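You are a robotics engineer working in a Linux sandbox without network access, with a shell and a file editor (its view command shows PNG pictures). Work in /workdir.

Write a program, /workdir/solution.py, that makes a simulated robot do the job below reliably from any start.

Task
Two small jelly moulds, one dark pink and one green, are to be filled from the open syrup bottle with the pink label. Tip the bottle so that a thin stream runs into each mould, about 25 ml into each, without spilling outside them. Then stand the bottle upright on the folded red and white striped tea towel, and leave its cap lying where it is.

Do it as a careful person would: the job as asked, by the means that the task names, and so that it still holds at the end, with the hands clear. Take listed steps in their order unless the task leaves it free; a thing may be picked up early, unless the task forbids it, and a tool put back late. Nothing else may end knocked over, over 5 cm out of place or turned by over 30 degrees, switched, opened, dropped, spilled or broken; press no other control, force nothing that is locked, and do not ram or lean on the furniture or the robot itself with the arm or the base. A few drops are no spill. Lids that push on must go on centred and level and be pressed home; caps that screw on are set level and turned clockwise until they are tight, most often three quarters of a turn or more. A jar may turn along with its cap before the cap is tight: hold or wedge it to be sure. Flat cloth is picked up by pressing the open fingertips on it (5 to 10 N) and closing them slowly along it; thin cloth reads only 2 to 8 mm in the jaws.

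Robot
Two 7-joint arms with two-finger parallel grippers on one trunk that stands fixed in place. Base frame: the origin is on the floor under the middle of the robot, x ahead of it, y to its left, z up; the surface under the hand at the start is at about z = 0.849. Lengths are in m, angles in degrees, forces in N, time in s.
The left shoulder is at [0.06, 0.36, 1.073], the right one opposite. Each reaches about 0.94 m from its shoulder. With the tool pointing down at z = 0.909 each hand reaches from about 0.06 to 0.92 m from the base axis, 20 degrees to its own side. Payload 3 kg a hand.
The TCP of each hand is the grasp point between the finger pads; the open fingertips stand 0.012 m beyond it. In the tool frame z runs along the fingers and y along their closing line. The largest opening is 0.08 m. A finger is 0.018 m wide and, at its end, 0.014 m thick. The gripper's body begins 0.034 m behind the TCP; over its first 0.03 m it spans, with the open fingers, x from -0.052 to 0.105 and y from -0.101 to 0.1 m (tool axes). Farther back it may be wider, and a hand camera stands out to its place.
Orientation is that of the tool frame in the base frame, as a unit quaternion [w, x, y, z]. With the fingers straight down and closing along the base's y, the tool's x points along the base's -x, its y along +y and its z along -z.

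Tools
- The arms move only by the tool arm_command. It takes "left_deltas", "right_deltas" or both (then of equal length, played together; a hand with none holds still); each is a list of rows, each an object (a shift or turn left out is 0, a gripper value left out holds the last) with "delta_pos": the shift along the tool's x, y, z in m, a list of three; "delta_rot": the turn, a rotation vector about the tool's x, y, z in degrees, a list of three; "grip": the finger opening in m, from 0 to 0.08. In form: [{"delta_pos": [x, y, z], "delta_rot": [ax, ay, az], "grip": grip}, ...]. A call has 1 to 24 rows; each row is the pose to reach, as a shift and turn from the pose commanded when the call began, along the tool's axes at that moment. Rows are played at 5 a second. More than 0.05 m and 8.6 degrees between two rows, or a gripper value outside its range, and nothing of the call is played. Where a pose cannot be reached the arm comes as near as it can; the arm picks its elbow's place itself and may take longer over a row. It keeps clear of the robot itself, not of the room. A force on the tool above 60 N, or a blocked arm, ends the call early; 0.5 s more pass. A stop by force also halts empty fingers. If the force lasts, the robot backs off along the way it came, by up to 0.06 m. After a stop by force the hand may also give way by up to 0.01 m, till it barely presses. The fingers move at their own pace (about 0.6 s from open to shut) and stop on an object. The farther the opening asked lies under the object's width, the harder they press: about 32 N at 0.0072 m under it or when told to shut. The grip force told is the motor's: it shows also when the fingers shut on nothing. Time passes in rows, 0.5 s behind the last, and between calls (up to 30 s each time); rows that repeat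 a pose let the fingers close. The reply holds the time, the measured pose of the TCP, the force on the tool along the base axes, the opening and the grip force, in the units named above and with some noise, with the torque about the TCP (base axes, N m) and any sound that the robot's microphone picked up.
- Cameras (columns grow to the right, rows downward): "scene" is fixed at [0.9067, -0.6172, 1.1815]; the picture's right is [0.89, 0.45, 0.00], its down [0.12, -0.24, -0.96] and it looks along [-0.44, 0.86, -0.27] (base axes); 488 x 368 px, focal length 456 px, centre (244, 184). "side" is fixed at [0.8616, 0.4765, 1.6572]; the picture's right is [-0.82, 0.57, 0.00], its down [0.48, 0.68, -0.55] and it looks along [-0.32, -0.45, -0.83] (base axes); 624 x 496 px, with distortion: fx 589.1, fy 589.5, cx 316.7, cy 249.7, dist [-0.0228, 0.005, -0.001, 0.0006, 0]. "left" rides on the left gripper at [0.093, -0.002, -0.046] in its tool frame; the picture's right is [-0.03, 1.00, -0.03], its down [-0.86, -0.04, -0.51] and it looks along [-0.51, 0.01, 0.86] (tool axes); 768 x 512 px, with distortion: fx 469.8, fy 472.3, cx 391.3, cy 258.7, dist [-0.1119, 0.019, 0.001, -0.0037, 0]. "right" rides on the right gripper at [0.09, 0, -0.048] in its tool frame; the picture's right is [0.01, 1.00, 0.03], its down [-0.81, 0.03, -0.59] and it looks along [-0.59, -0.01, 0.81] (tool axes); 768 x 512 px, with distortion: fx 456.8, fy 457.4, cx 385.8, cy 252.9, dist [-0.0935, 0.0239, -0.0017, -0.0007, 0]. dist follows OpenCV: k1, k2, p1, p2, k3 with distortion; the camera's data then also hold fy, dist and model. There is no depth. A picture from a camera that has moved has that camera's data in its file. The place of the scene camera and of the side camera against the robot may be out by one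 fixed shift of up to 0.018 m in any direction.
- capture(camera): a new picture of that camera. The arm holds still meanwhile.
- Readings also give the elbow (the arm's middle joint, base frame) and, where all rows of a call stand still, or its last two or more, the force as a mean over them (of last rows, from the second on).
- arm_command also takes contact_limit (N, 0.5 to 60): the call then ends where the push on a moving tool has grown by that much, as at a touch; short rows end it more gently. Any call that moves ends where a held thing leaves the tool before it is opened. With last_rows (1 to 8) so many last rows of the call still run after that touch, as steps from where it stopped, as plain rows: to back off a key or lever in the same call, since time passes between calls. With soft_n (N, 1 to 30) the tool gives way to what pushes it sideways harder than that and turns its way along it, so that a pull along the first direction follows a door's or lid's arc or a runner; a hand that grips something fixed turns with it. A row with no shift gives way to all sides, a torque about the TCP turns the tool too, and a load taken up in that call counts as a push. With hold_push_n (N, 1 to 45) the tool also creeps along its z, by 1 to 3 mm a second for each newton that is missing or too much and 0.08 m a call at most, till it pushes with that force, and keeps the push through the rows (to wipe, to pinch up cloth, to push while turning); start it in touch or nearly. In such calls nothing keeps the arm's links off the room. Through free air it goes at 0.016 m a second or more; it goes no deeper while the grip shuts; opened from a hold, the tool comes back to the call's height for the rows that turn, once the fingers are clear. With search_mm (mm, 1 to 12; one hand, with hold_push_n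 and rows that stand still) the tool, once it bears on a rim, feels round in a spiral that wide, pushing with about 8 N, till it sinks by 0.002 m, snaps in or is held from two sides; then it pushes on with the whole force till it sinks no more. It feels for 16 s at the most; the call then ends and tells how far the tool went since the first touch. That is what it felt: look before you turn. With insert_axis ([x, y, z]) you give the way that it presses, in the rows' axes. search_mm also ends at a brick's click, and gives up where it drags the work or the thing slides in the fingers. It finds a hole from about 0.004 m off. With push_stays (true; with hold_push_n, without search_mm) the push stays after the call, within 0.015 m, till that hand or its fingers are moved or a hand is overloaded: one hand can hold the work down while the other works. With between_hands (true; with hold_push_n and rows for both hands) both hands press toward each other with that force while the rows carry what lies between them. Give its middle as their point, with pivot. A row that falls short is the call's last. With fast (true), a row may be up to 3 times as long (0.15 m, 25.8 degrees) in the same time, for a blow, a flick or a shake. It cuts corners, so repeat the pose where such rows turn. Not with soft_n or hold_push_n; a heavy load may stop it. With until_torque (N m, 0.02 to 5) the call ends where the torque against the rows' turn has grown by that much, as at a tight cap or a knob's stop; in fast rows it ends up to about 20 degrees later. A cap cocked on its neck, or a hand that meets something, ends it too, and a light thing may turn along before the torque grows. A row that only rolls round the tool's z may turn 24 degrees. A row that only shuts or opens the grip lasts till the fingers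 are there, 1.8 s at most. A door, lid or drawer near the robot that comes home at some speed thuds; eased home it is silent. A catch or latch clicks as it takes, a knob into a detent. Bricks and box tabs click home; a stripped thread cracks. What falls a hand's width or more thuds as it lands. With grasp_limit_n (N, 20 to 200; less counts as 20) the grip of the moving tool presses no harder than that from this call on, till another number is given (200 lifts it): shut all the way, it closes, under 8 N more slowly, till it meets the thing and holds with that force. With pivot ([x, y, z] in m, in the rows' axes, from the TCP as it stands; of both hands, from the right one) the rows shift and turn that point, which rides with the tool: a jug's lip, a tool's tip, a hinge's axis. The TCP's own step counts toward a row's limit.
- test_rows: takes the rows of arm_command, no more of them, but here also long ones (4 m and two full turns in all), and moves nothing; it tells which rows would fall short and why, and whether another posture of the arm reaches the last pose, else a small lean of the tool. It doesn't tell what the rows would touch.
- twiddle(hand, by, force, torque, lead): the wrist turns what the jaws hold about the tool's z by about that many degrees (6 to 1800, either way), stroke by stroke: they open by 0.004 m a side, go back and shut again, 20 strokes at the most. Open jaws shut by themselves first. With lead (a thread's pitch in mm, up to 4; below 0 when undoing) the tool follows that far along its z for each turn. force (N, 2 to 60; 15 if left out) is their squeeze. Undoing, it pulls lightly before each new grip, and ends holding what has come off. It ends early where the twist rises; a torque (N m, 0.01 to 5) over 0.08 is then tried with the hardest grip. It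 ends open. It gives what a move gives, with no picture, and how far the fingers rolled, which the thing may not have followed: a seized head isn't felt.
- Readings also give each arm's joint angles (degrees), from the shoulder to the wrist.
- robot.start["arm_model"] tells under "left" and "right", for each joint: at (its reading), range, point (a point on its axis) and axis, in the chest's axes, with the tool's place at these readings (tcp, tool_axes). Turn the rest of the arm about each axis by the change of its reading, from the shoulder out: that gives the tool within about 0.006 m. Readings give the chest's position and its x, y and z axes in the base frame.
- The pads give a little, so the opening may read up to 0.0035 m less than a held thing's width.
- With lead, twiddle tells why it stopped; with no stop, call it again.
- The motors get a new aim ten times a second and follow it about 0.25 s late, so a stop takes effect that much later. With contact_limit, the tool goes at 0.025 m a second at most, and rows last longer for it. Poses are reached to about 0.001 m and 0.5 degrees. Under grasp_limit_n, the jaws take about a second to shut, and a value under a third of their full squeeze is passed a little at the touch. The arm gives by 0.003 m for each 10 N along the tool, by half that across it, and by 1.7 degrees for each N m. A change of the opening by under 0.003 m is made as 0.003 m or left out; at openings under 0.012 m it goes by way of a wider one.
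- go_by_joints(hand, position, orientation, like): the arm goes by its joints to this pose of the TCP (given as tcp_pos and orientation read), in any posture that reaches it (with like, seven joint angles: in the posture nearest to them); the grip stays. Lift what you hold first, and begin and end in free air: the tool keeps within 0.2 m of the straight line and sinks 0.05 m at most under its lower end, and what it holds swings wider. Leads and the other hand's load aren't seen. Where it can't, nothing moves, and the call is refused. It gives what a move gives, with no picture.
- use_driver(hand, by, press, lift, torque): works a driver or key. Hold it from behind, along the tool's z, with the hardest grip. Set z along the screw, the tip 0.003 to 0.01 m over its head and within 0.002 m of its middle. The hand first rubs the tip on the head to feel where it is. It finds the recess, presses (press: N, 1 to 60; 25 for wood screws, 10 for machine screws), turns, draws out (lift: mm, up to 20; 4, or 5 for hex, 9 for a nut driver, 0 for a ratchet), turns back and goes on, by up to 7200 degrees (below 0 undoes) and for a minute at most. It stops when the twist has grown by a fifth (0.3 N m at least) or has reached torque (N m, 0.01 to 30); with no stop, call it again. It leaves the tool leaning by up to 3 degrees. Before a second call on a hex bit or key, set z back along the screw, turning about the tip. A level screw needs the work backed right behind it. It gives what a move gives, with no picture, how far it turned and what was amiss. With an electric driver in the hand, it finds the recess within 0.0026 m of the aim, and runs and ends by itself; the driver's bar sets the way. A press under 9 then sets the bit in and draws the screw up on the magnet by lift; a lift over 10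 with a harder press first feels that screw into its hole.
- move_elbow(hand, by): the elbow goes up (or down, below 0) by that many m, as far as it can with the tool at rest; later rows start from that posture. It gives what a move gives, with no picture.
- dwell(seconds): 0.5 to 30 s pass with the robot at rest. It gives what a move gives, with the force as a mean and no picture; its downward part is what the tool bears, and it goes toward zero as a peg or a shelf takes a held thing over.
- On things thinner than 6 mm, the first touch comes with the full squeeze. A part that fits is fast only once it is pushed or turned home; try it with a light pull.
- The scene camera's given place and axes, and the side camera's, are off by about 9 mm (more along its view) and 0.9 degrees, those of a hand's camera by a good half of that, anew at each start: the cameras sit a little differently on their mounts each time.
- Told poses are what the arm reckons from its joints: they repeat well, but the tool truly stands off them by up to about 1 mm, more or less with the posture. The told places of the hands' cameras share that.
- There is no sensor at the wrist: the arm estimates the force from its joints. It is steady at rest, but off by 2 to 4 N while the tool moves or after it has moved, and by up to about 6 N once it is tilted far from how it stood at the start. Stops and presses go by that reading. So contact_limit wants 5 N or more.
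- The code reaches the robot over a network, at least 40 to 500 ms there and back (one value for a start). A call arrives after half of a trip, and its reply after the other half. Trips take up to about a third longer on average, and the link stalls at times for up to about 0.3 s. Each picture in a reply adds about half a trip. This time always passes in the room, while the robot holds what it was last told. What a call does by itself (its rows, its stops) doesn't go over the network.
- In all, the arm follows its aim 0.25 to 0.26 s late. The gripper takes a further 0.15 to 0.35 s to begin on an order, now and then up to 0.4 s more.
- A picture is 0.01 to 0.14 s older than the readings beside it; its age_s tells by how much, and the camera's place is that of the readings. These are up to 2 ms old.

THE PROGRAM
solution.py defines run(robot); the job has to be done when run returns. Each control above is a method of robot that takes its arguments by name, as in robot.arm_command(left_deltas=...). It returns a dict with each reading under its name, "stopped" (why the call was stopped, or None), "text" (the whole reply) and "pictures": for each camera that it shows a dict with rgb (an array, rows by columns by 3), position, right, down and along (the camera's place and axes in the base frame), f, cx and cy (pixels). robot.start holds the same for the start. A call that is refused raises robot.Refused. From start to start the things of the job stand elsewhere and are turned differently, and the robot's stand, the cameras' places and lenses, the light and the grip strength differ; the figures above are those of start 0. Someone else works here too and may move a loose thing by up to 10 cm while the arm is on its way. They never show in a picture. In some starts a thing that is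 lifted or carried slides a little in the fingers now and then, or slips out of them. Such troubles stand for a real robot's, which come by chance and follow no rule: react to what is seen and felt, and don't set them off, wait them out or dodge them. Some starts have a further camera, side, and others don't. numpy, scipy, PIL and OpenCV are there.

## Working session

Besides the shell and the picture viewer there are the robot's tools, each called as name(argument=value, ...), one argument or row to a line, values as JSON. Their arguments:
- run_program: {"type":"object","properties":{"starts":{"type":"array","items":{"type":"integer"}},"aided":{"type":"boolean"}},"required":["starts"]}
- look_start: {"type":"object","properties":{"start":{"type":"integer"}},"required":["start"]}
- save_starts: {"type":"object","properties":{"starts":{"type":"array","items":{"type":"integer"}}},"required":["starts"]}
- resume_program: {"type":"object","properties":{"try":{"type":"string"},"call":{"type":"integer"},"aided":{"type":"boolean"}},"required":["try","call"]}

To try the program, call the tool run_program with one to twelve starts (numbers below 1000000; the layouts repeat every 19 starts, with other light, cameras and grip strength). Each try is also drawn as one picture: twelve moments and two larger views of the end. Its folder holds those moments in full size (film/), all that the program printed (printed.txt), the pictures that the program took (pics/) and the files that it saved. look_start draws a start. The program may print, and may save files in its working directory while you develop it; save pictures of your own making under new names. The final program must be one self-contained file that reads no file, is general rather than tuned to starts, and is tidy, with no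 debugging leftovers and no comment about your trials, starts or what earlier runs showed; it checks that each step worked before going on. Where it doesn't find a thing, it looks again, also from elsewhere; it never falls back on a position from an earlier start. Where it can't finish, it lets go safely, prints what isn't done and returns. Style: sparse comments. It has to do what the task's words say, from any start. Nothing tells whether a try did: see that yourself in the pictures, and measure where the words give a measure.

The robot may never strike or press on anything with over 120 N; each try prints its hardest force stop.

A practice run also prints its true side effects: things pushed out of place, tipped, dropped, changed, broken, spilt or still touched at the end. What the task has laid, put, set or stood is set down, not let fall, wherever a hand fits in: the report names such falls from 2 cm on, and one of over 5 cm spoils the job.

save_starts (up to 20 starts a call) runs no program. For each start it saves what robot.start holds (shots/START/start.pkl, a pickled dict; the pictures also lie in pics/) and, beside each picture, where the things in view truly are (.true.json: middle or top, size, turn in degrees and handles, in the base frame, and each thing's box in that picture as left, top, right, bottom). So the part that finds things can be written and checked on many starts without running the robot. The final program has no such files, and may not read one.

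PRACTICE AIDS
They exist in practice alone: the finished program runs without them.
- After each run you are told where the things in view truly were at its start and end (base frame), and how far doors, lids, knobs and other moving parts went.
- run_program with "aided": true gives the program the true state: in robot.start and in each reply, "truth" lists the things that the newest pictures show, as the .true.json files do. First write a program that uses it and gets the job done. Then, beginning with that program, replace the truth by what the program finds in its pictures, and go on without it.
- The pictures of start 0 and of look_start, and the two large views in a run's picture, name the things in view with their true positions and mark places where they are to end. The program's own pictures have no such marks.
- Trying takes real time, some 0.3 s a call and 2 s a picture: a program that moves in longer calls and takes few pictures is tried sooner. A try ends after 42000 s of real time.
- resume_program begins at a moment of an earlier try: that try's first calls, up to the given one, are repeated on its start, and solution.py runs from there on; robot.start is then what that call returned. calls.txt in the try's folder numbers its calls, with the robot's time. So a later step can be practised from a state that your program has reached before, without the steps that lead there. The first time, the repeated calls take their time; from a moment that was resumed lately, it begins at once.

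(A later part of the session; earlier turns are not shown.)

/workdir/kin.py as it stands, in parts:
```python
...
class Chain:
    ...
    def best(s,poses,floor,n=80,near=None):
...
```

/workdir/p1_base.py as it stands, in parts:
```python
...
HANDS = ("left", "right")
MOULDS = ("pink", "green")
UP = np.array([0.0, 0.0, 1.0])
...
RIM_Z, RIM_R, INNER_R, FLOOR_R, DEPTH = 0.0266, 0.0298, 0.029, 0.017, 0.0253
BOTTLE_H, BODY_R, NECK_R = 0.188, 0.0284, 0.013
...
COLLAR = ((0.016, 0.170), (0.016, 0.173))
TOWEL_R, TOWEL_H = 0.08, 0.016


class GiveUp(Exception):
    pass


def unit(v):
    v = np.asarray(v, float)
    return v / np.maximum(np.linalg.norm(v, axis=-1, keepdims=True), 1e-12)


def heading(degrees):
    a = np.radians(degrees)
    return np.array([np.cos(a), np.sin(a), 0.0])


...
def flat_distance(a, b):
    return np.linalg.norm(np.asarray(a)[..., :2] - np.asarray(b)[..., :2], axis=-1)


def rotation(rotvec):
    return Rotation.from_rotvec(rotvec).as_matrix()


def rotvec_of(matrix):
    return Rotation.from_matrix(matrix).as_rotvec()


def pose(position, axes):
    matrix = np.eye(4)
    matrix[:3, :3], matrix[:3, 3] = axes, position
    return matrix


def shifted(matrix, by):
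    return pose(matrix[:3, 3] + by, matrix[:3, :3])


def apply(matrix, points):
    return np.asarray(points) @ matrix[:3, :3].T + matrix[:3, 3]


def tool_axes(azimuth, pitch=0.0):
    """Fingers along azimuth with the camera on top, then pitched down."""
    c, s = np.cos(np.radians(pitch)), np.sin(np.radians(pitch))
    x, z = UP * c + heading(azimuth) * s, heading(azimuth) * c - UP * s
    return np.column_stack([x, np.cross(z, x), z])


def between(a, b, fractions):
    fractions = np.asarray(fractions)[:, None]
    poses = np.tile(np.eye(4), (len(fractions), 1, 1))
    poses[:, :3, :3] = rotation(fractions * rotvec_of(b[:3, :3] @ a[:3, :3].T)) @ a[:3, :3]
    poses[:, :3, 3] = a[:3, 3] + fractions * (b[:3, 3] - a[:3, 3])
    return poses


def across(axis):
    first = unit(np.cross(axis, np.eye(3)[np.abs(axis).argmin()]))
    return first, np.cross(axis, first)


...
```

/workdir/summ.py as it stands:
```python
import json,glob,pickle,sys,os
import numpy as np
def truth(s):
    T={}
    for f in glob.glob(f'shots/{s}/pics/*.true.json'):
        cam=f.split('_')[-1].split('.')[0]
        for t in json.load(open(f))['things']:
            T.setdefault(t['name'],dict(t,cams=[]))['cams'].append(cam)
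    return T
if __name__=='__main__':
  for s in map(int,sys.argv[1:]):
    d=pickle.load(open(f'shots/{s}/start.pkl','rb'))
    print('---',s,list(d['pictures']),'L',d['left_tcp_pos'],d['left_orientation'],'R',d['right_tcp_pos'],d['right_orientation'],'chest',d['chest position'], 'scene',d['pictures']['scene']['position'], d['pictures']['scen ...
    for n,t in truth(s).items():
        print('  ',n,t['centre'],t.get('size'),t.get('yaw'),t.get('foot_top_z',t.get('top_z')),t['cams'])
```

View /workdir/v/side_all.png

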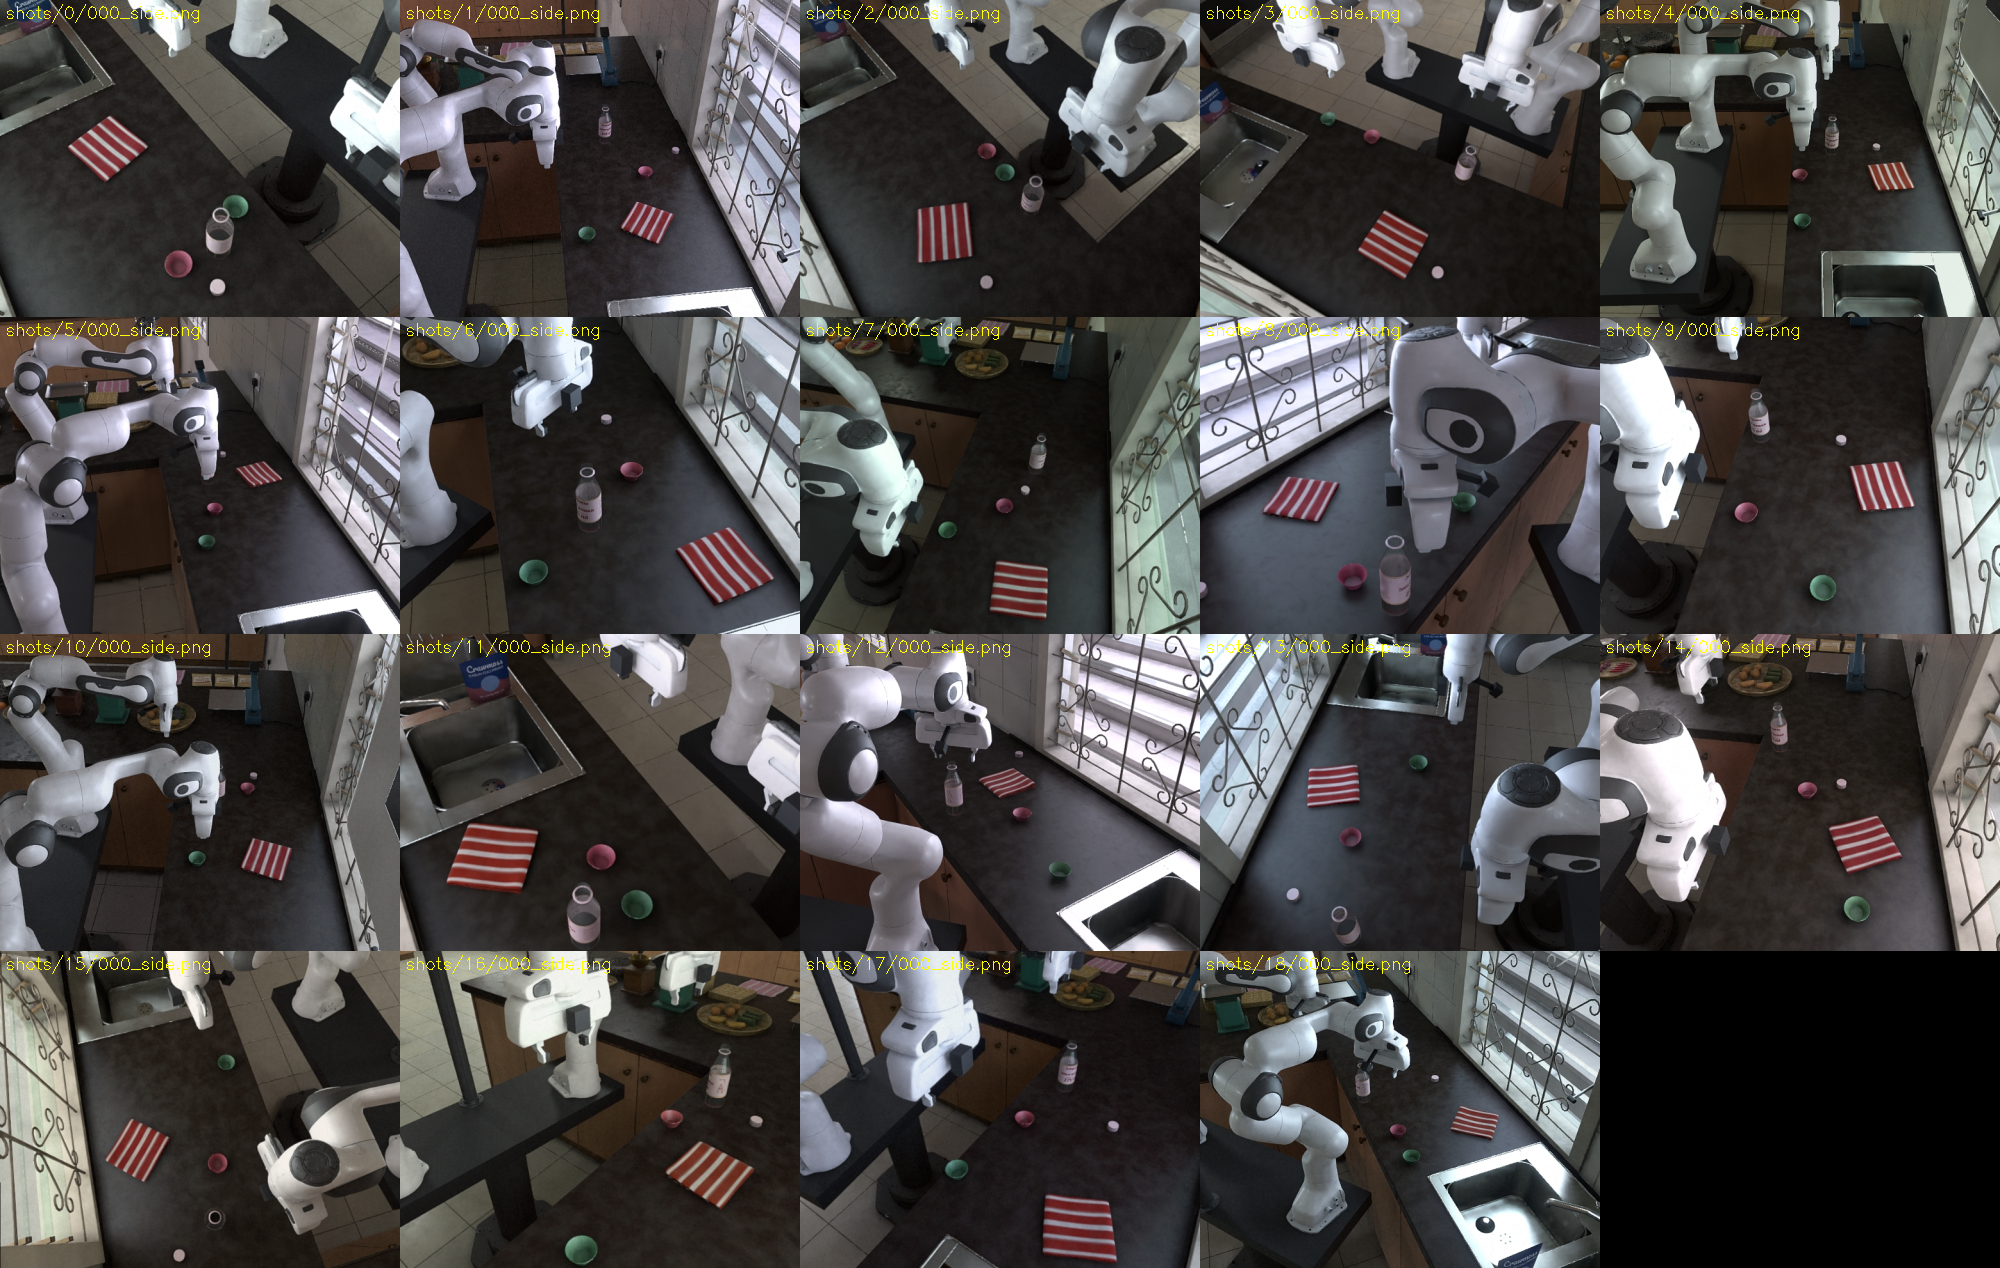

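View /workdir/v/scene_all.png

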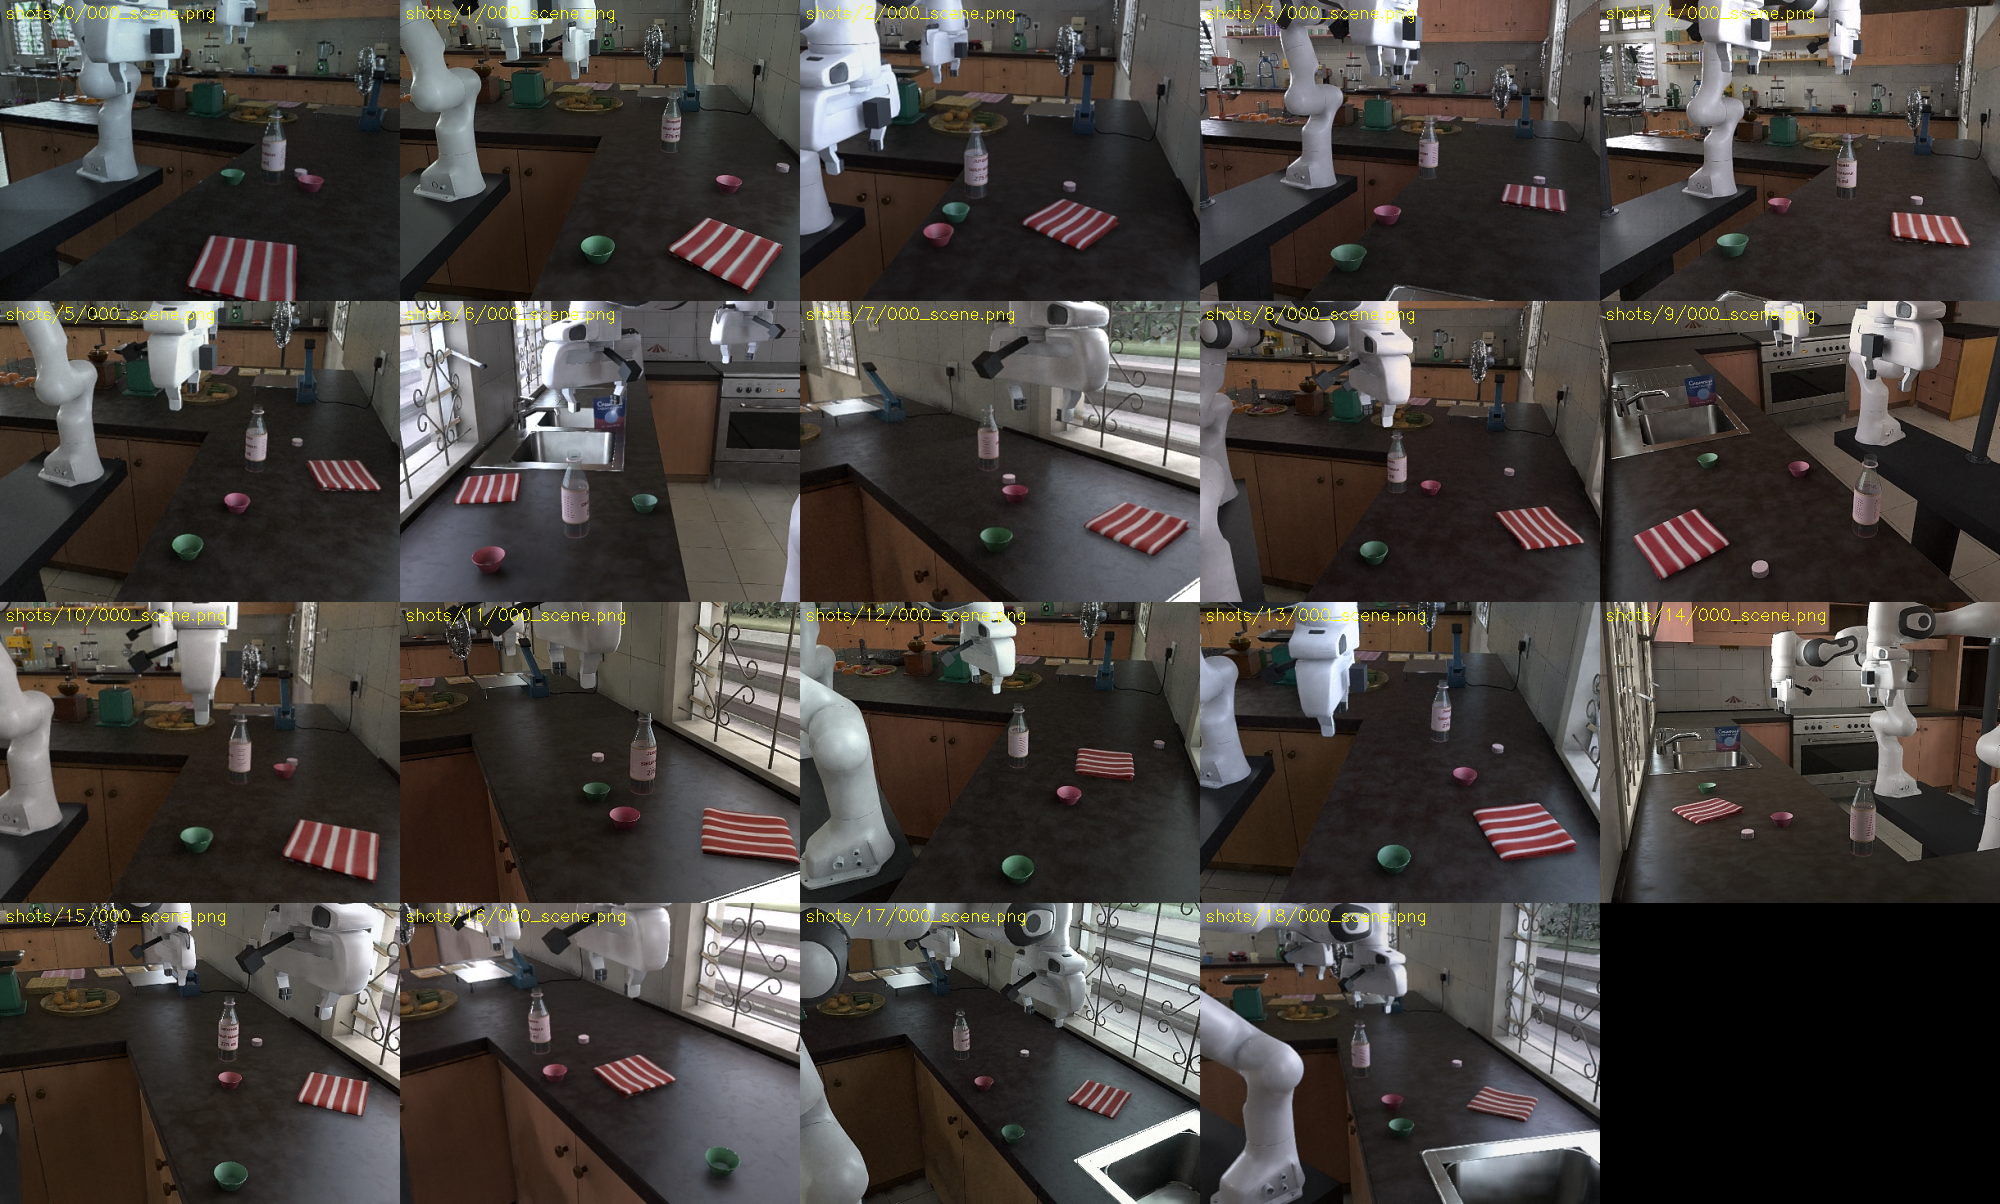

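```bash
cd /workdir && ls p*.py && python3 - <<'E'
import pickle,numpy as np
d=pickle.load(open('shots/5/start.pkl','rb'))
print(list(d)); m=d['arm_model']['left']
for k,v in m.items(): print(k,v)
from summ import truth
for s in range(19):
    T=truth(s); print(s,[T[n]['centre'][:2] for n in ('table rose syrup bottle','pink jelly mould','green jelly mould','folded tea towel')], T.get('lid',{}).get('centre'))
E
```

```text
p1_base.py
p2_vision.py
['stopped', 'text', 'clock', 'left_tcp_pos', 'left_orientation', 'left_force', 'left_wrist_torque', 'left_opening', 'left_grip_force', 'left_joint angles', 'left_elbow', 'right_tcp_pos', 'right_orientation', 'right_force', 'right_wrist_torque', 'right_opening', 'right_grip_force', 'right_joint angles', 'right_elbow', 'chest position', 'chest axes', 'pictures', 'arm_model']
at [-3.26, -20.29, -2.54, 119.56, -0.85, 80.77, -5.43]
range [[-164.0, 164.0], [-99.0, 99.0], [-164.0, 164.0], [6.0, 174.0], [-164.0, 164.0], [-33.0, 179.0], [-209.0, 119.0]]
point [[0.06, 0.36, 0.0], [0.06, 0.36, 0.0], [-0.0494, 0.3538, 0.2964], [0.0276, 0.3618, 0.325], [0.4179, 0.4007, 0.3444], [0.4179, 0.4007, 0.3444], [0.5054, 0.409, 0.2373]]
axis [[0.0, 0.0, -1.0], [-0.0569, 0.9984, 0.0], [0.3462, 0.0197, -0.938], [-0.0983, 0.995, -0.0154], [-0.9823, -0.0946, 0.1614], [-0.0959, 0.9954, -0.0007], [0.0009, 0.0008, 1.0]]
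slides [False, False, False, False, False, False, False]
tcp [0.5053, 0.4089, 0.1373]
tool_axes [[-1.0, -0.0013, 0.0009], [-0.0013, 1.0, -0.0008], [-0.0009, -0.0008, -1.0]]
0 [[0.65, 0.25], [0.747, 0.237], [0.563, 0.198], [0.725, -0.144]] [0.705, 0.321, 0.857]
1 [[0.721, 0.488], [0.865, 0.228], [0.601, -0.095], [0.826, -0.037]] None
2 [[0.577, 0.408], [0.584, 0.169], [0.579, 0.272], [0.834, 0.331]] [0.803, 0.519, 0.9]
3 [[0.56, 0.218], [0.581, -0.145], [0.595, -0.345], [0.872, 0.134]] None
4 [[0.638, 0.118], [0.503, -0.053], [0.51, -0.299], [0.858, -0.056]] [0.832, 0.135, 0.86]
5 [[0.667, 0.302], [0.655, 0.084], [0.589, -0.097], [0.901, 0.312]] [0.778, 0.502, 0.877]
6 [[0.503, 0.52], [0.498, 0.718], [0.492, 0.33], [0.818, 0.584]] None
7 [[0.828, 0.276], [0.743, 0.055], [0.574, -0.088], [0.848, -0.216]] None
8 [[0.586, -0.136], [0.671, -0.197], [0.394, -0.426], [0.813, -0.488]] None
9 [[0.574, 0.243], [0.581, -0.054], [0.794, -0.241], [0.943, 0.078]] [0.827, 0.243, 0.873]
10 [[0.667, 0.359], [0.797, 0.414], [0.585, 0.007], [0.84, 0.023]] None
11 [[0.773, -0.063], [0.66, -0.182], [0.66, -0.054], [0.846, -0.317]] [0.762, 0.15, 0.867]
12 [[0.515, -0.35], [0.522, -0.575], [0.284, -0.724], [0.73, -0.479]] None
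13 [[0.775, 0.391], [0.832, 0.132], [0.675, -0.181], [0.939, -0.058]] None
14 [[0.61, 0.496], [0.749, 0.271], [0.925, -0.102], [0.937, 0.106]] None
15 [[0.755, 0.299], [0.686, 0.15], [0.527, -0.164], [0.903, 0.011]] [0.883, 0.35, 0.864]
16 [[0.578, 0.44], [0.549, 0.265], [0.685, -0.191], [0.732, 0.177]] [0.716, 0.435, 0.895]
17 [[0.655, 0.181], [0.603, -0.041], [0.524, -0.296], [0.851, -0.293]] [0.848, 0.063, 0.854]
18 [[0.481, -0.263], [0.358, -0.497], [0.261, -0.606], [0.561, -0.73]] None
```

```bash
cd /workdir && cat > p4_arm.py <<'E'
class Chain:
    """One arm's kinematics and its hull of balls, for many postures at once."""

    def __init__(self, start, hand):
        model = start["arm_model"][hand]
        chest = pose(start["chest position"], np.transpose(start["chest axes"]))
        self.rest = np.radians(model["at"])
        self.low, self.high = np.radians(model["range"]).T
        self.low[3] = max(self.low[3], np.radians(STRAIGHTEST_ELBOW))
        self.points, self.axes = apply(chest, model["point"]), unit(model["axis"] @ chest[:3, :3].T)
        self.tool = chest @ pose(model["tcp"], np.transpose(model["tool_axes"]))
        self.tool[:3, :3] = rotation(rotvec_of(self.tool[:3, :3]))
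        self.twists = np.zeros((7, 4, 4))
        self.twists[:, :3, :3] = np.cross(np.eye(3), self.axes[:, None])
        self.twists[:, :3, 3] = np.cross(self.points, self.axes)
        self.links, self.centres, self.radii = map(np.array, zip(*self.hull()))

    def hull(self):
        """Balls as (link, centre, radius) in the rest posture."""
        at, axis, out = self.points, self.axes, self.tool[:3, 2]
        upper, fore = unit(at[2] - at[0]), axis[4] * np.sign(axis[4] @ (at[4] - at[3]))
        balls = [(2, at[0] + d * upper, 0.07) for d in (0.11, 0.22)]
        balls += [(3, at[3] + d * axis[3], 0.064) for d in (-0.055, 0.055)]
        balls += [(4, at[4] - d * fore + e * axis[5], r) for d, e, r in FOREARM]
        balls += [(5, at[4], 0.058)] + [(5, at[6] - d * out, 0.055) for d in (0.132, 0.087, 0.037)]
        return balls + [(6, apply(self.tool, ball[:3]), ball[3]) for ball in GRIPPER]

    def frames(self, joints):
        angles = (joints - self.rest)[..., None, None]
        frames = np.eye(4) + np.sin(angles) * self.twists + (1 - np.cos(angles)) * (self.twists @ self.twists)
        for j in range(1, 7):
            frames[:, j] = frames[:, j - 1] @ frames[:, j]
        return frames

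    def balls(self, frames):
        frames = frames[:, self.links, :3]
        return np.einsum("nkab,kb->nka", frames[..., :3], self.centres) + frames[..., 3]

    def towards(self, joints, frames, goals):
        """One least-motion step of the joints towards the tool poses, as the robot makes it."""
        tools = frames[:, 6] @ self.tool
        points = np.einsum("njab,jb->nja", frames[..., :3, :3], self.points) + frames[..., :3, 3]
        axes = np.einsum("njab,jb->nja", frames[..., :3, :3], self.axes)
        columns = np.concatenate([np.cross(axes, tools[:, None, :3, 3] - points), 0.3 * axes], axis=2)
        turn = 0.5 * np.cross(tools[:, :3, :3], goals[:, :3, :3], axis=1).sum(2)
        error = np.hstack([goals[:, :3, 3] - tools[:, :3, 3], 0.3 * turn])[..., None]
        return joints + (columns @ np.linalg.solve(columns.mT @ columns + 1e-5 * np.eye(6), error))[..., 0]
E
python3 - <<'E'
import re
s=open('/workdir/p1_base.py').read()
s=s.replace('''TOWEL_R, TOWEL_H = 0.08, 0.016
''','''TOWEL_R, TOWEL_H = 0.08, 0.016

# The robot's hull: gripper balls as (x, y, z, radius), forearm balls as (back, aside, radius).
GRIPPER = np.array([(0, y, z, 0.03) for y in (-0.073, -0.028, 0.028, 0.073) for z in (-0.062, -0.095)]
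                   + [(-0.033, 0, -0.056, 0.021), (0.102, 0, -0.06, 0.028)]
                   + [(0, y, z, 0.012) for y in (-0.046, 0.046) for z in (-0.02, 0.002)])
FOREARM = ((0.29, 0, 0.066), (0.22, 0, 0.066), (0.16, 0.06, 0.048), (0.08, 0.09, 0.04), (0, 0.075, 0.06))
STRAIGHTEST_ELBOW = 36
OPEN = 0.08

DOSE = 25.0
GRIP_Z = 0.110
CARRY_GAP, POUR_GAP, LIP_GAP = 0.048, 0.026, 0.022
''')
old=s[s.index('def between'):s.index('def across')]
s=s.replace(old,'''def change(a, b):
    """Shift and rotation vector, in base axes, that lead from poses a to poses b."""
    return b[..., :3, 3] - a[..., :3, 3], rotvec_of(b[..., :3, :3] @ a[..., :3, :3].mT)


def changed(a, shifts, turns):
    poses = np.tile(np.eye(4), (len(shifts), 1, 1))
    poses[:, :3, :3], poses[:, :3, 3] = rotation(turns) @ a[..., :3, :3], a[..., :3, 3] + shifts
    return poses


''')
open('/workdir/p1_base.py','w').write(s)
E
cat > p5_plan.py <<'E'
Step = namedtuple("Step", "kind hand goal azimuth option")
Beam = namedtuple("Beam", "joints cost steps")


def tipped_axes(azimuth, skew, tilt):
    return rotation(np.radians(tilt) * np.cross(UP, heading(azimuth + skew))) @ tool_axes(azimuth)


def approach_path(foot, azimuth, scale):
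    """Tool poses from above and behind a standing bottle down to the grasp."""
    grip = foot + UP * GRIP_Z * scale
    return [pose(grip - back * heading(azimuth) + up * UP, tool_axes(azimuth, pitch))
            for back, up, pitch in ((0.13, 0.16, 25), (0.13, 0.04, 5), (0.07, 0.0, 0), (0.0, 0.0, 0))]


def standing_pose(foot, azimuth, hold):
    return pose(foot, tool_axes(azimuth)) @ np.linalg.inv(hold)


def pouring_pose(rim, azimuth, skew, tilt, hold, scale):
    """Tool pose that brings the lip over the rim's centre, as low as bottle and gripper allow."""
    way, axes = heading(azimuth + skew), tipped_axes(azimuth, skew, tilt)
    spoke = axes @ tool_axes(azimuth).T @ way
    lip = rim + UP * LIP_GAP - way * (BOTTLE_H - GRIP_Z) * (1 - np.sin(np.radians(min(tilt + 5, 90))))
    foot = lip - scale * (BOTTLE_H * axes[:, 0] + NECK_R * spoke)
    tool = pose(foot, axes) @ np.linalg.inv(hold)
    lowest = min(foot[2] + BODY_R * scale * spoke[2], (apply(tool, GRIPPER[:, :3])[:, 2] - GRIPPER[:, 3]).min())
    floor = rim[2] - RIM_Z * scale + np.interp(tilt, (60, 78), (CARRY_GAP, POUR_GAP))
    return shifted(tool, UP * max(floor - lowest, 0))


class Planner:
    """Picks hands and headings by playing many choices through the arm's model."""

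    AZIMUTHS = range(-135, 136, 15)
    WIDTH = 14

    def __init__(self, arms, world):
        self.arms, self.world = arms, world

    def strain(self, hand, joints, frames, posts, hold):
        """How near each posture comes to joint limits and obstacles; above 1 is too near."""
        chain, world = self.arms[hand].chain, self.world
        balls, radii = chain.balls(frames), chain.radii
        if hold is not None:
            bottle = frames[:, 6] @ chain.tool @ hold
            balls = np.hstack([balls, bottle[:, None, :3, 3] + bottle[:, None, :3, 0] * [[0.03], [0.07], [0.11]]])
            radii = np.append(radii, [BODY_R] * 3)
        bottoms = balls[..., 2] - radii
        slack = np.degrees(np.minimum(joints - chain.low, chain.high - joints))
        beside = np.hypot(balls[..., :1] - posts[:, 0], balls[..., 1:2] - posts[:, 1]) - posts[:, 2]
        around = np.hypot(np.maximum(beside, 0), np.maximum(balls[..., 2:] - posts[:, 3], 0)).min(2) - radii
        body = self.body[hand].query(balls[:, 6:], distance_upper_bound=0.3)[0] - radii[6:] - 0.09
        margins = [(slack.min(1), 4, 18),
                   (bottoms[:, :len(chain.radii) - len(GRIPPER)].min(1) - world.table, 0.022, 0.045),
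                   (bottoms.min(1) - world.table, -0.01, 0.0),
                   (world.free_radius() - (np.hypot(balls[..., 0], balls[..., 1]) + radii).max(1), 0.0, 0.04),
                   (around.min(1), 0.0, 0.004),
                   (body.min(1), 0.02, 0.08)]
        return np.max([np.maximum((easy - margin) / (easy - least), 0) for margin, least, easy in margins], axis=0)

    def follow(self, hand, joints, paths, posts, hold=None):
        """End postures and costs of moving along the paths; the cost is infinite where it fails."""
        chain, joints = self.arms[hand].chain, np.array(joints)
        frames = chain.frames(joints)
        here = frames[:, 6] @ chain.tool
        strain, travel = np.zeros((2, len(joints)))
        for goals in np.swapaxes(paths, 0, 1):
            shifts, turns = change(here, goals)
            counts = np.ceil(np.maximum(np.linalg.norm(shifts, axis=1) / 0.05, np.linalg.norm(turns, axis=1) / 0.2))
            for i in range(1, int(counts.max()) + 1):
                live = np.flatnonzero((strain <= 1) & (counts >= i))
                if not len(live):
                    break
                part = i / counts[live, None]
                aims, before = changed(here[live], shifts[live] * part, turns[live] * part), joints[live]
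                for _ in range(2):
                    joints[live] = chain.towards(joints[live], frames[live], aims)
                    frames[live] = chain.frames(joints[live])
                stride = np.linalg.norm(joints[live] - before, axis=1)
                travel[live] += stride
                strain[live] = np.max([strain[live], stride / 0.3 - 1.5,
                                       self.strain(hand, joints[live], frames[live], posts, hold)], axis=0)
            here = goals
        return joints, np.where(strain <= 1, strain ** 2 + 0.04 * travel, np.inf)

    def extend(self, beam, choices, posts, hold=None):
        """The best ways to go on from a beam by one of the (step, path) choices."""
        if not beam.steps:
            return beam
        steps, paths = zip(*choices)
        old, new = np.divmod(np.arange(len(beam.steps) * len(steps)), len(steps))
        joints, cost = self.follow(steps[0].hand, beam.joints[old], np.array(paths)[new], posts, hold)
        cost += beam.cost[old]
        kept = []
        for i in np.argsort(cost)[:np.isfinite(cost).sum()]:
            if len(kept) < self.WIDTH and all(np.linalg.norm(joints[i] - joints[k]) > 0.2 for k in kept):
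                kept.append(i)
        return Beam(joints[kept], cost[kept], [beam.steps[old[i]] + [steps[new[i]]] for i in kept])

    def posts(self, moulds, bottle=None):
        """Upright cylinders to keep clear of, as (x, y, radius, top)."""
        posts = [(*self.world.place(name)[:2], RIM_R + 0.012, self.world.table + RIM_Z + 0.01) for name in moulds]
        if bottle is not None:
            posts.append((*bottle[:2], BODY_R - 0.002, bottle[2] + BOTTLE_H + 0.03))
        return np.array(posts + [(0, 0, 0.1, 3)])

    def picks(self, beam, hand, foot):
        paths = {azimuth: approach_path(foot, azimuth, self.world.scale) for azimuth in self.AZIMUTHS}
        choices = [(Step("pick", hand, None, azimuth, None), path + [shifted(path[-1], UP * CARRY_GAP)])
                   for azimuth, path in paths.items()]
        return self.extend(beam, choices, self.posts(MOULDS, foot))

    def pours(self, beam, hand, name, hold):
        rim, scale = self.world.rim(name), self.world.scale
        choices = [(Step("pour", hand, name, azimuth, skew),
                    [pouring_pose(rim, azimuth, skew, tilt, hold, scale) for tilt in (0, 45, 78, 90, 108, 65, 0)])
                   for azimuth, skew in product(self.AZIMUTHS, (-46, -35, 35, 46))]
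        return self.extend(beam, choices, self.posts(set(MOULDS) - {name}), hold)

    def places(self, beam, hand, goal, foot, hold):
        choices = [(Step("place", hand, goal, azimuth, foot),
                    [standing_pose(foot + UP * up, azimuth, hold) for up in (0.035, 0)]
                    + approach_path(foot, azimuth, self.world.scale)[2::-1]) for azimuth in self.AZIMUTHS]
        return self.extend(beam, choices, self.posts(MOULDS))
E
cat > t11.py <<'E'
exec(''.join(open(f).read() for f in ('p1_base.py','p4_arm.py','p5_plan.py')))
import pickle,time,sys,types
from scipy.spatial import cKDTree
from summ import truth
np.set_printoptions(precision=2,suppress=True,linewidth=200)
N=dict(bottle='table rose syrup bottle',pink='pink jelly mould',green='green jelly mould',towel='folded tea towel')
class W:
    def __init__(s,T):
        s.table,z1=T[N['bottle']]['foot_top_z']; s.scale=(z1-s.table)/.188; s.P={k:np.r_[T[n]['centre'][:2],s.table] for k,n in N.items()}
    def place(s,n): return s.P[n]
    def rim(s,n): return s.P[n]+UP*RIM_Z*s.scale
    def free_radius(s): return max(0.98,max(np.hypot(*p[:2]) for p in s.P.values())+0.07)
def ik(ch,q,goal,it=40):
    for i in range(it):
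        d=ch.towards(q,ch.frames(q),np.broadcast_to(goal,(len(q),4,4)))-q
        q=np.clip(q+d*np.minimum(1,0.4/(np.abs(d).max(1,keepdims=True)+1e-9)),ch.low,ch.high)
    return q,np.abs(ch.frames(q)[:,6]@ch.tool-goal).max((1,2))
mode=sys.argv[1]
for s in map(int,sys.argv[2:]) if sys.argv[2:] else range(19):
    d=pickle.load(open(f'shots/{s}/start.pkl','rb')); w=W(truth(s))
    arms={h:types.SimpleNamespace(chain=Chain(d,h)) for h in HANDS}; P=Planner(arms,w); P.body={}
    for h,k in zip(HANDS,(1,-1)):
        a=arms[h]; a.q=ik(a.chain,np.radians([d[h+'_joint angles']]),pose([0.36,k*0.52,1.32],tool_axes(180,90)))[0]
    for h,o,k in zip(HANDS,HANDS[::-1],(1,-1)):
        c=arms[o].chain; P.body[h]=cKDTree(np.vstack([c.balls(c.frames(arms[o].q))[0][:13]]+[a.chain.points[0]-UP*z for a in arms.values() for z in (0,.1,.2)]))
    hold=pose([-GRIP_Z*w.scale,0,0],np.eye(3))
    for h in HANDS:
        t0=time.time()
        if flat_distance(arms[h].chain.points[0],w.place('bottle'))>0.95: continue
        if mode=='rows': b=P.picks(Beam(arms[h].q,np.zeros(1),[[]]),h,w.place('bottle'))
        else:
            ch=arms[h].chain; rng=np.random.default_rng(0); az=np.repeat(P.AZIMUTHS,30)
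            paths=np.array([(lambda p:p+[shifted(p[-1],UP*CARRY_GAP)])(approach_path(w.place('bottle'),a,w.scale)) for a in az])
            q=rng.uniform(ch.low,ch.high,(len(az),7)); q[:,:3]*=0.5
            q,e=ik(ch,q,paths[:,0]); ok=e<1e-3; q,paths,az=q[ok],paths[ok],az[ok]
            q,c=P.follow(h,q,paths,P.posts(MOULDS,w.place('bottle'))); kept=[]
            for i in np.argsort(c)[:np.isfinite(c).sum()]:
                if len(kept)<30 and all(np.linalg.norm(q[i]-q[k])>0.6 for k in kept): kept.append(i)
            b=Beam(q[kept],c[kept],[[Step('pick',h,None,int(az[i]),None)] for i in kept])
        o=f'{s} {h} pick {len(b.steps)}'; best=None
        for order in permutations(MOULDS):
            c=b; o+=' |'
            for n in order: c=P.pours(c,h,n,hold); o+=f' {n[0]}{len(c.steps)}'
            c=P.places(c,h,'towel',w.place('towel')+UP*TOWEL_H,hold); o+=f' t{len(c.steps)}'
            if c.steps and (best is None or c.cost[0]<best.cost[0]): best=c
        print(o,round(time.time()-t0,1),'s',*([round(best.cost[0],2),[(x.azimuth,x.option) if x.kind=='pour' else x.azimuth for x in best.steps[0]]] if best else []),flush=True)
E
export OMP_NUM_THREADS=1; (python3 t11.py rows > v/r.txt 2>&1 &  python3 t11.py free > v/f.txt 2>&1; wait); cat v/r.txt; echo; cat v/f.txt
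```

```text
0 left pick 11 | p14 g14 t12 | g14 p14 t14 0.8 s 0.57 [75, (90, -46), (60, 35), 15]
0 right pick 5 | p5 g12 t14 | g9 p7 t14 0.4 s 0.6 [105, (75, 46), (105, 46), 90]
1 left pick 9 | p12 g14 t9 | g14 p14 t14 0.7 s 0.56 [75, (0, 46), (45, 46), 30]
2 left pick 10 | p14 g14 t14 | g13 p14 t12 0.8 s 0.58 [90, (60, -35), (75, -46), 60]
2 right pick 0 | p0 g0 t0 | g0 p0 t0 0.2 s
3 left pick 13 | p11 g6 t11 | g4 p14 t9 0.6 s 0.56 [60, (0, 46), (-15, 46), 45]
3 right pick 5 | p8 g10 t0 | g6 p10 t0 0.5 s
4 left pick 12 | p14 g10 t5 | g6 p14 t7 0.7 s 0.67 [45, (15, 35), (-30, 46), 0]
4 right pick 7 | p14 g14 t9 | g14 p14 t13 0.8 s 0.64 [-30, (-75, 46), (-105, 46), -30]
5 left pick 11 | p14 g14 t10 | g12 p14 t12 0.7 s 0.6 [75, (60, -35), (15, 35), 45]
5 right pick 2 | p4 g11 t0 | g6 p6 t0 0.4 s
6 left pick 11 | p14 g14 t11 | g14 p14 t14 1.0 s 0.59 [120, (105, -46), (135, -46), 60]
7 left pick 7 | p14 g14 t0 | g14 p14 t0 0.7 s
8 left pick 7 | p7 g0 t0 | g0 p0 t0 0.4 s
8 right pick 12 | p14 g14 t12 | g14 p14 t12 1.0 s 0.65 [-75, (-75, 35), (-120, 46), -45]
9 left pick 13 | p14 g0 t0 | g0 p0 t0 0.5 s
9 right pick 6 | p14 g14 t0 | g12 p14 t0 0.7 s
10 left pick 12 | p14 g14 t6 | g14 p14 t9 0.8 s 0.57 [90, (60, -35), (60, 46), 30]
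10 right pick 0 | p0 g0 t0 | g0 p0 t0 0.2 s
11 left pick 7 | p6 g14 t0 | g11 p10 t0 0.5 s
11 right pick 7 | p12 g14 t14 | g14 p14 t14 0.6 s 0.6 [-45, (-60, 35), (-75, 35), -45]
12 left pick 4 | p0 g0 t0 | g0 p0 t0 0.2 s
12 right pick 11 | p14 g10 t14 | g9 p14 t10 0.7 s 0.57 [-90, (-135, 46), (-120, 46), -90]
13 left pick 10 | p13 g14 t0 | g13 p14 t0 0.6 s
14 left pick 11 | p14 g0 t0 | g0 p0 t0 0.5 s
15 left pick 8 | p14 g14 t10 | g11 p14 t6 0.7 s 0.71 [60, (45, 35), (0, 46), 0]
16 left pick 10 | p14 g9 t14 | g9 p14 t14 0.8 s 0.55 [105, (90, -46), (0, 46), 60]
17 left pick 12 | p14 g8 t0 | g10 p14 t0 0.7 s
17 right pick 6 | p14 g14 t9 | g14 p14 t14 0.8 s 0.65 [-15, (-75, 35), (-105, 46), -60]
18 left pick 5 | p0 g0 t0 | g0 p0 t0 0.3 s
18 right pick 12 | p14 g14 t14 | g10 p14 t14 0.9 s 0.62 [-75, (-120, 46), (-135, 35), -75]

0 left pick 28 | p14 g14 t13 | g14 p14 t14 1.1 s 0.49 [60, (75, -46), (45, 35), 15]
0 right pick 13 | p14 g14 t14 | g14 p14 t14 0.7 s 0.47 [105, (75, 46), (105, 46), 90]
1 left pick 30 | p14 g14 t14 | g14 p14 t14 1.1 s 0.47 [75, (0, 46), (45, 35), 30]
2 left pick 30 | p14 g14 t14 | g14 p14 t14 1.2 s 0.44 [105, (60, -35), (60, -35), 60]
2 right pick 5 | p14 g6 t0 | g7 p14 t0 0.6 s
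3 left pick 30 | p14 g14 t14 | g14 p14 t14 1.1 s 0.49 [75, (0, 46), (-15, 46), 45]
3 right pick 15 | p14 g14 t0 | g14 p14 t0 1.1 s
4 left pick 30 | p14 g14 t10 | g14 p14 t14 1.1 s 0.59 [45, (-15, 46), (-15, -46), 15]
4 right pick 21 | p14 g14 t13 | g14 p14 t14 1.2 s 0.52 [-30, (-75, 46), (-105, 46), -30]
5 left pick 30 | p14 g14 t14 | g14 p14 t14 1.2 s 0.49 [60, (15, 35), (0, 46), 45]
5 right pick 8 | p14 g14 t0 | g14 p14 t0 0.8 s
6 left pick 30 | p14 g14 t14 | g14 p14 t14 1.5 s 0.51 [135, (75, -46), (135, -35), 60]
7 left pick 24 | p14 g14 t0 | g14 p14 t0 1.0 s
8 left pick 22 | p14 g0 t0 | g0 p0 t0 0.6 s
8 right pick 30 | p14 g14 t14 | g14 p14 t14 1.3 s 0.56 [-75, (-75, 35), (-135, 46), -60]
9 left pick 30 | p14 g0 t0 | g0 p0 t0 0.9 s
9 right pick 18 | p14 g14 t0 | g14 p14 t0 1.0 s
10 left pick 30 | p14 g14 t9 | g14 p14 t10 1.2 s 0.47 [60, (0, 46), (45, 46), 30]
10 right pick 0 | p0 g0 t0 | g0 p0 t0 0.4 s
11 left pick 20 | p14 g14 t0 | g14 p14 t0 0.8 s
11 right pick 24 | p14 g14 t14 | g14 p14 t14 1.0 s 0.49 [-15, (-15, -46), (-15, -46), -45]
12 left pick 9 | p0 g0 t0 | g0 p0 t0 0.4 s
12 right pick 30 | p14 g14 t14 | g14 p14 t14 1.2 s 0.47 [-90, (-105, 35), (-135, 35), -75]
13 left pick 30 | p14 g14 t0 | g14 p14 t0 1.0 s
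14 left pick 30 | p14 g0 t0 | g0 p0 t0 0.8 s
15 left pick 29 | p14 g14 t8 | g14 p14 t4 1.1 s 0.61 [75, (30, 46), (15, -46), 15]
16 left pick 30 | p14 g14 t14 | g14 p14 t14 1.3 s 0.48 [105, (90, -46), (0, 46), 60]
17 left pick 30 | p14 g14 t0 | g14 p14 t0 1.0 s
17 right pick 16 | p14 g14 t14 | g14 p14 t14 1.0 s 0.52 [-15, (-75, 35), (-120, 46), -60]
18 left pick 13 | p0 g0 t0 | g0 p0 t0 0.5 s
18 right pick 30 | p14 g14 t14 | g14 p14 t14 1.3 s 0.5 [-90, (-120, 35), (-135, 35), -75]
```

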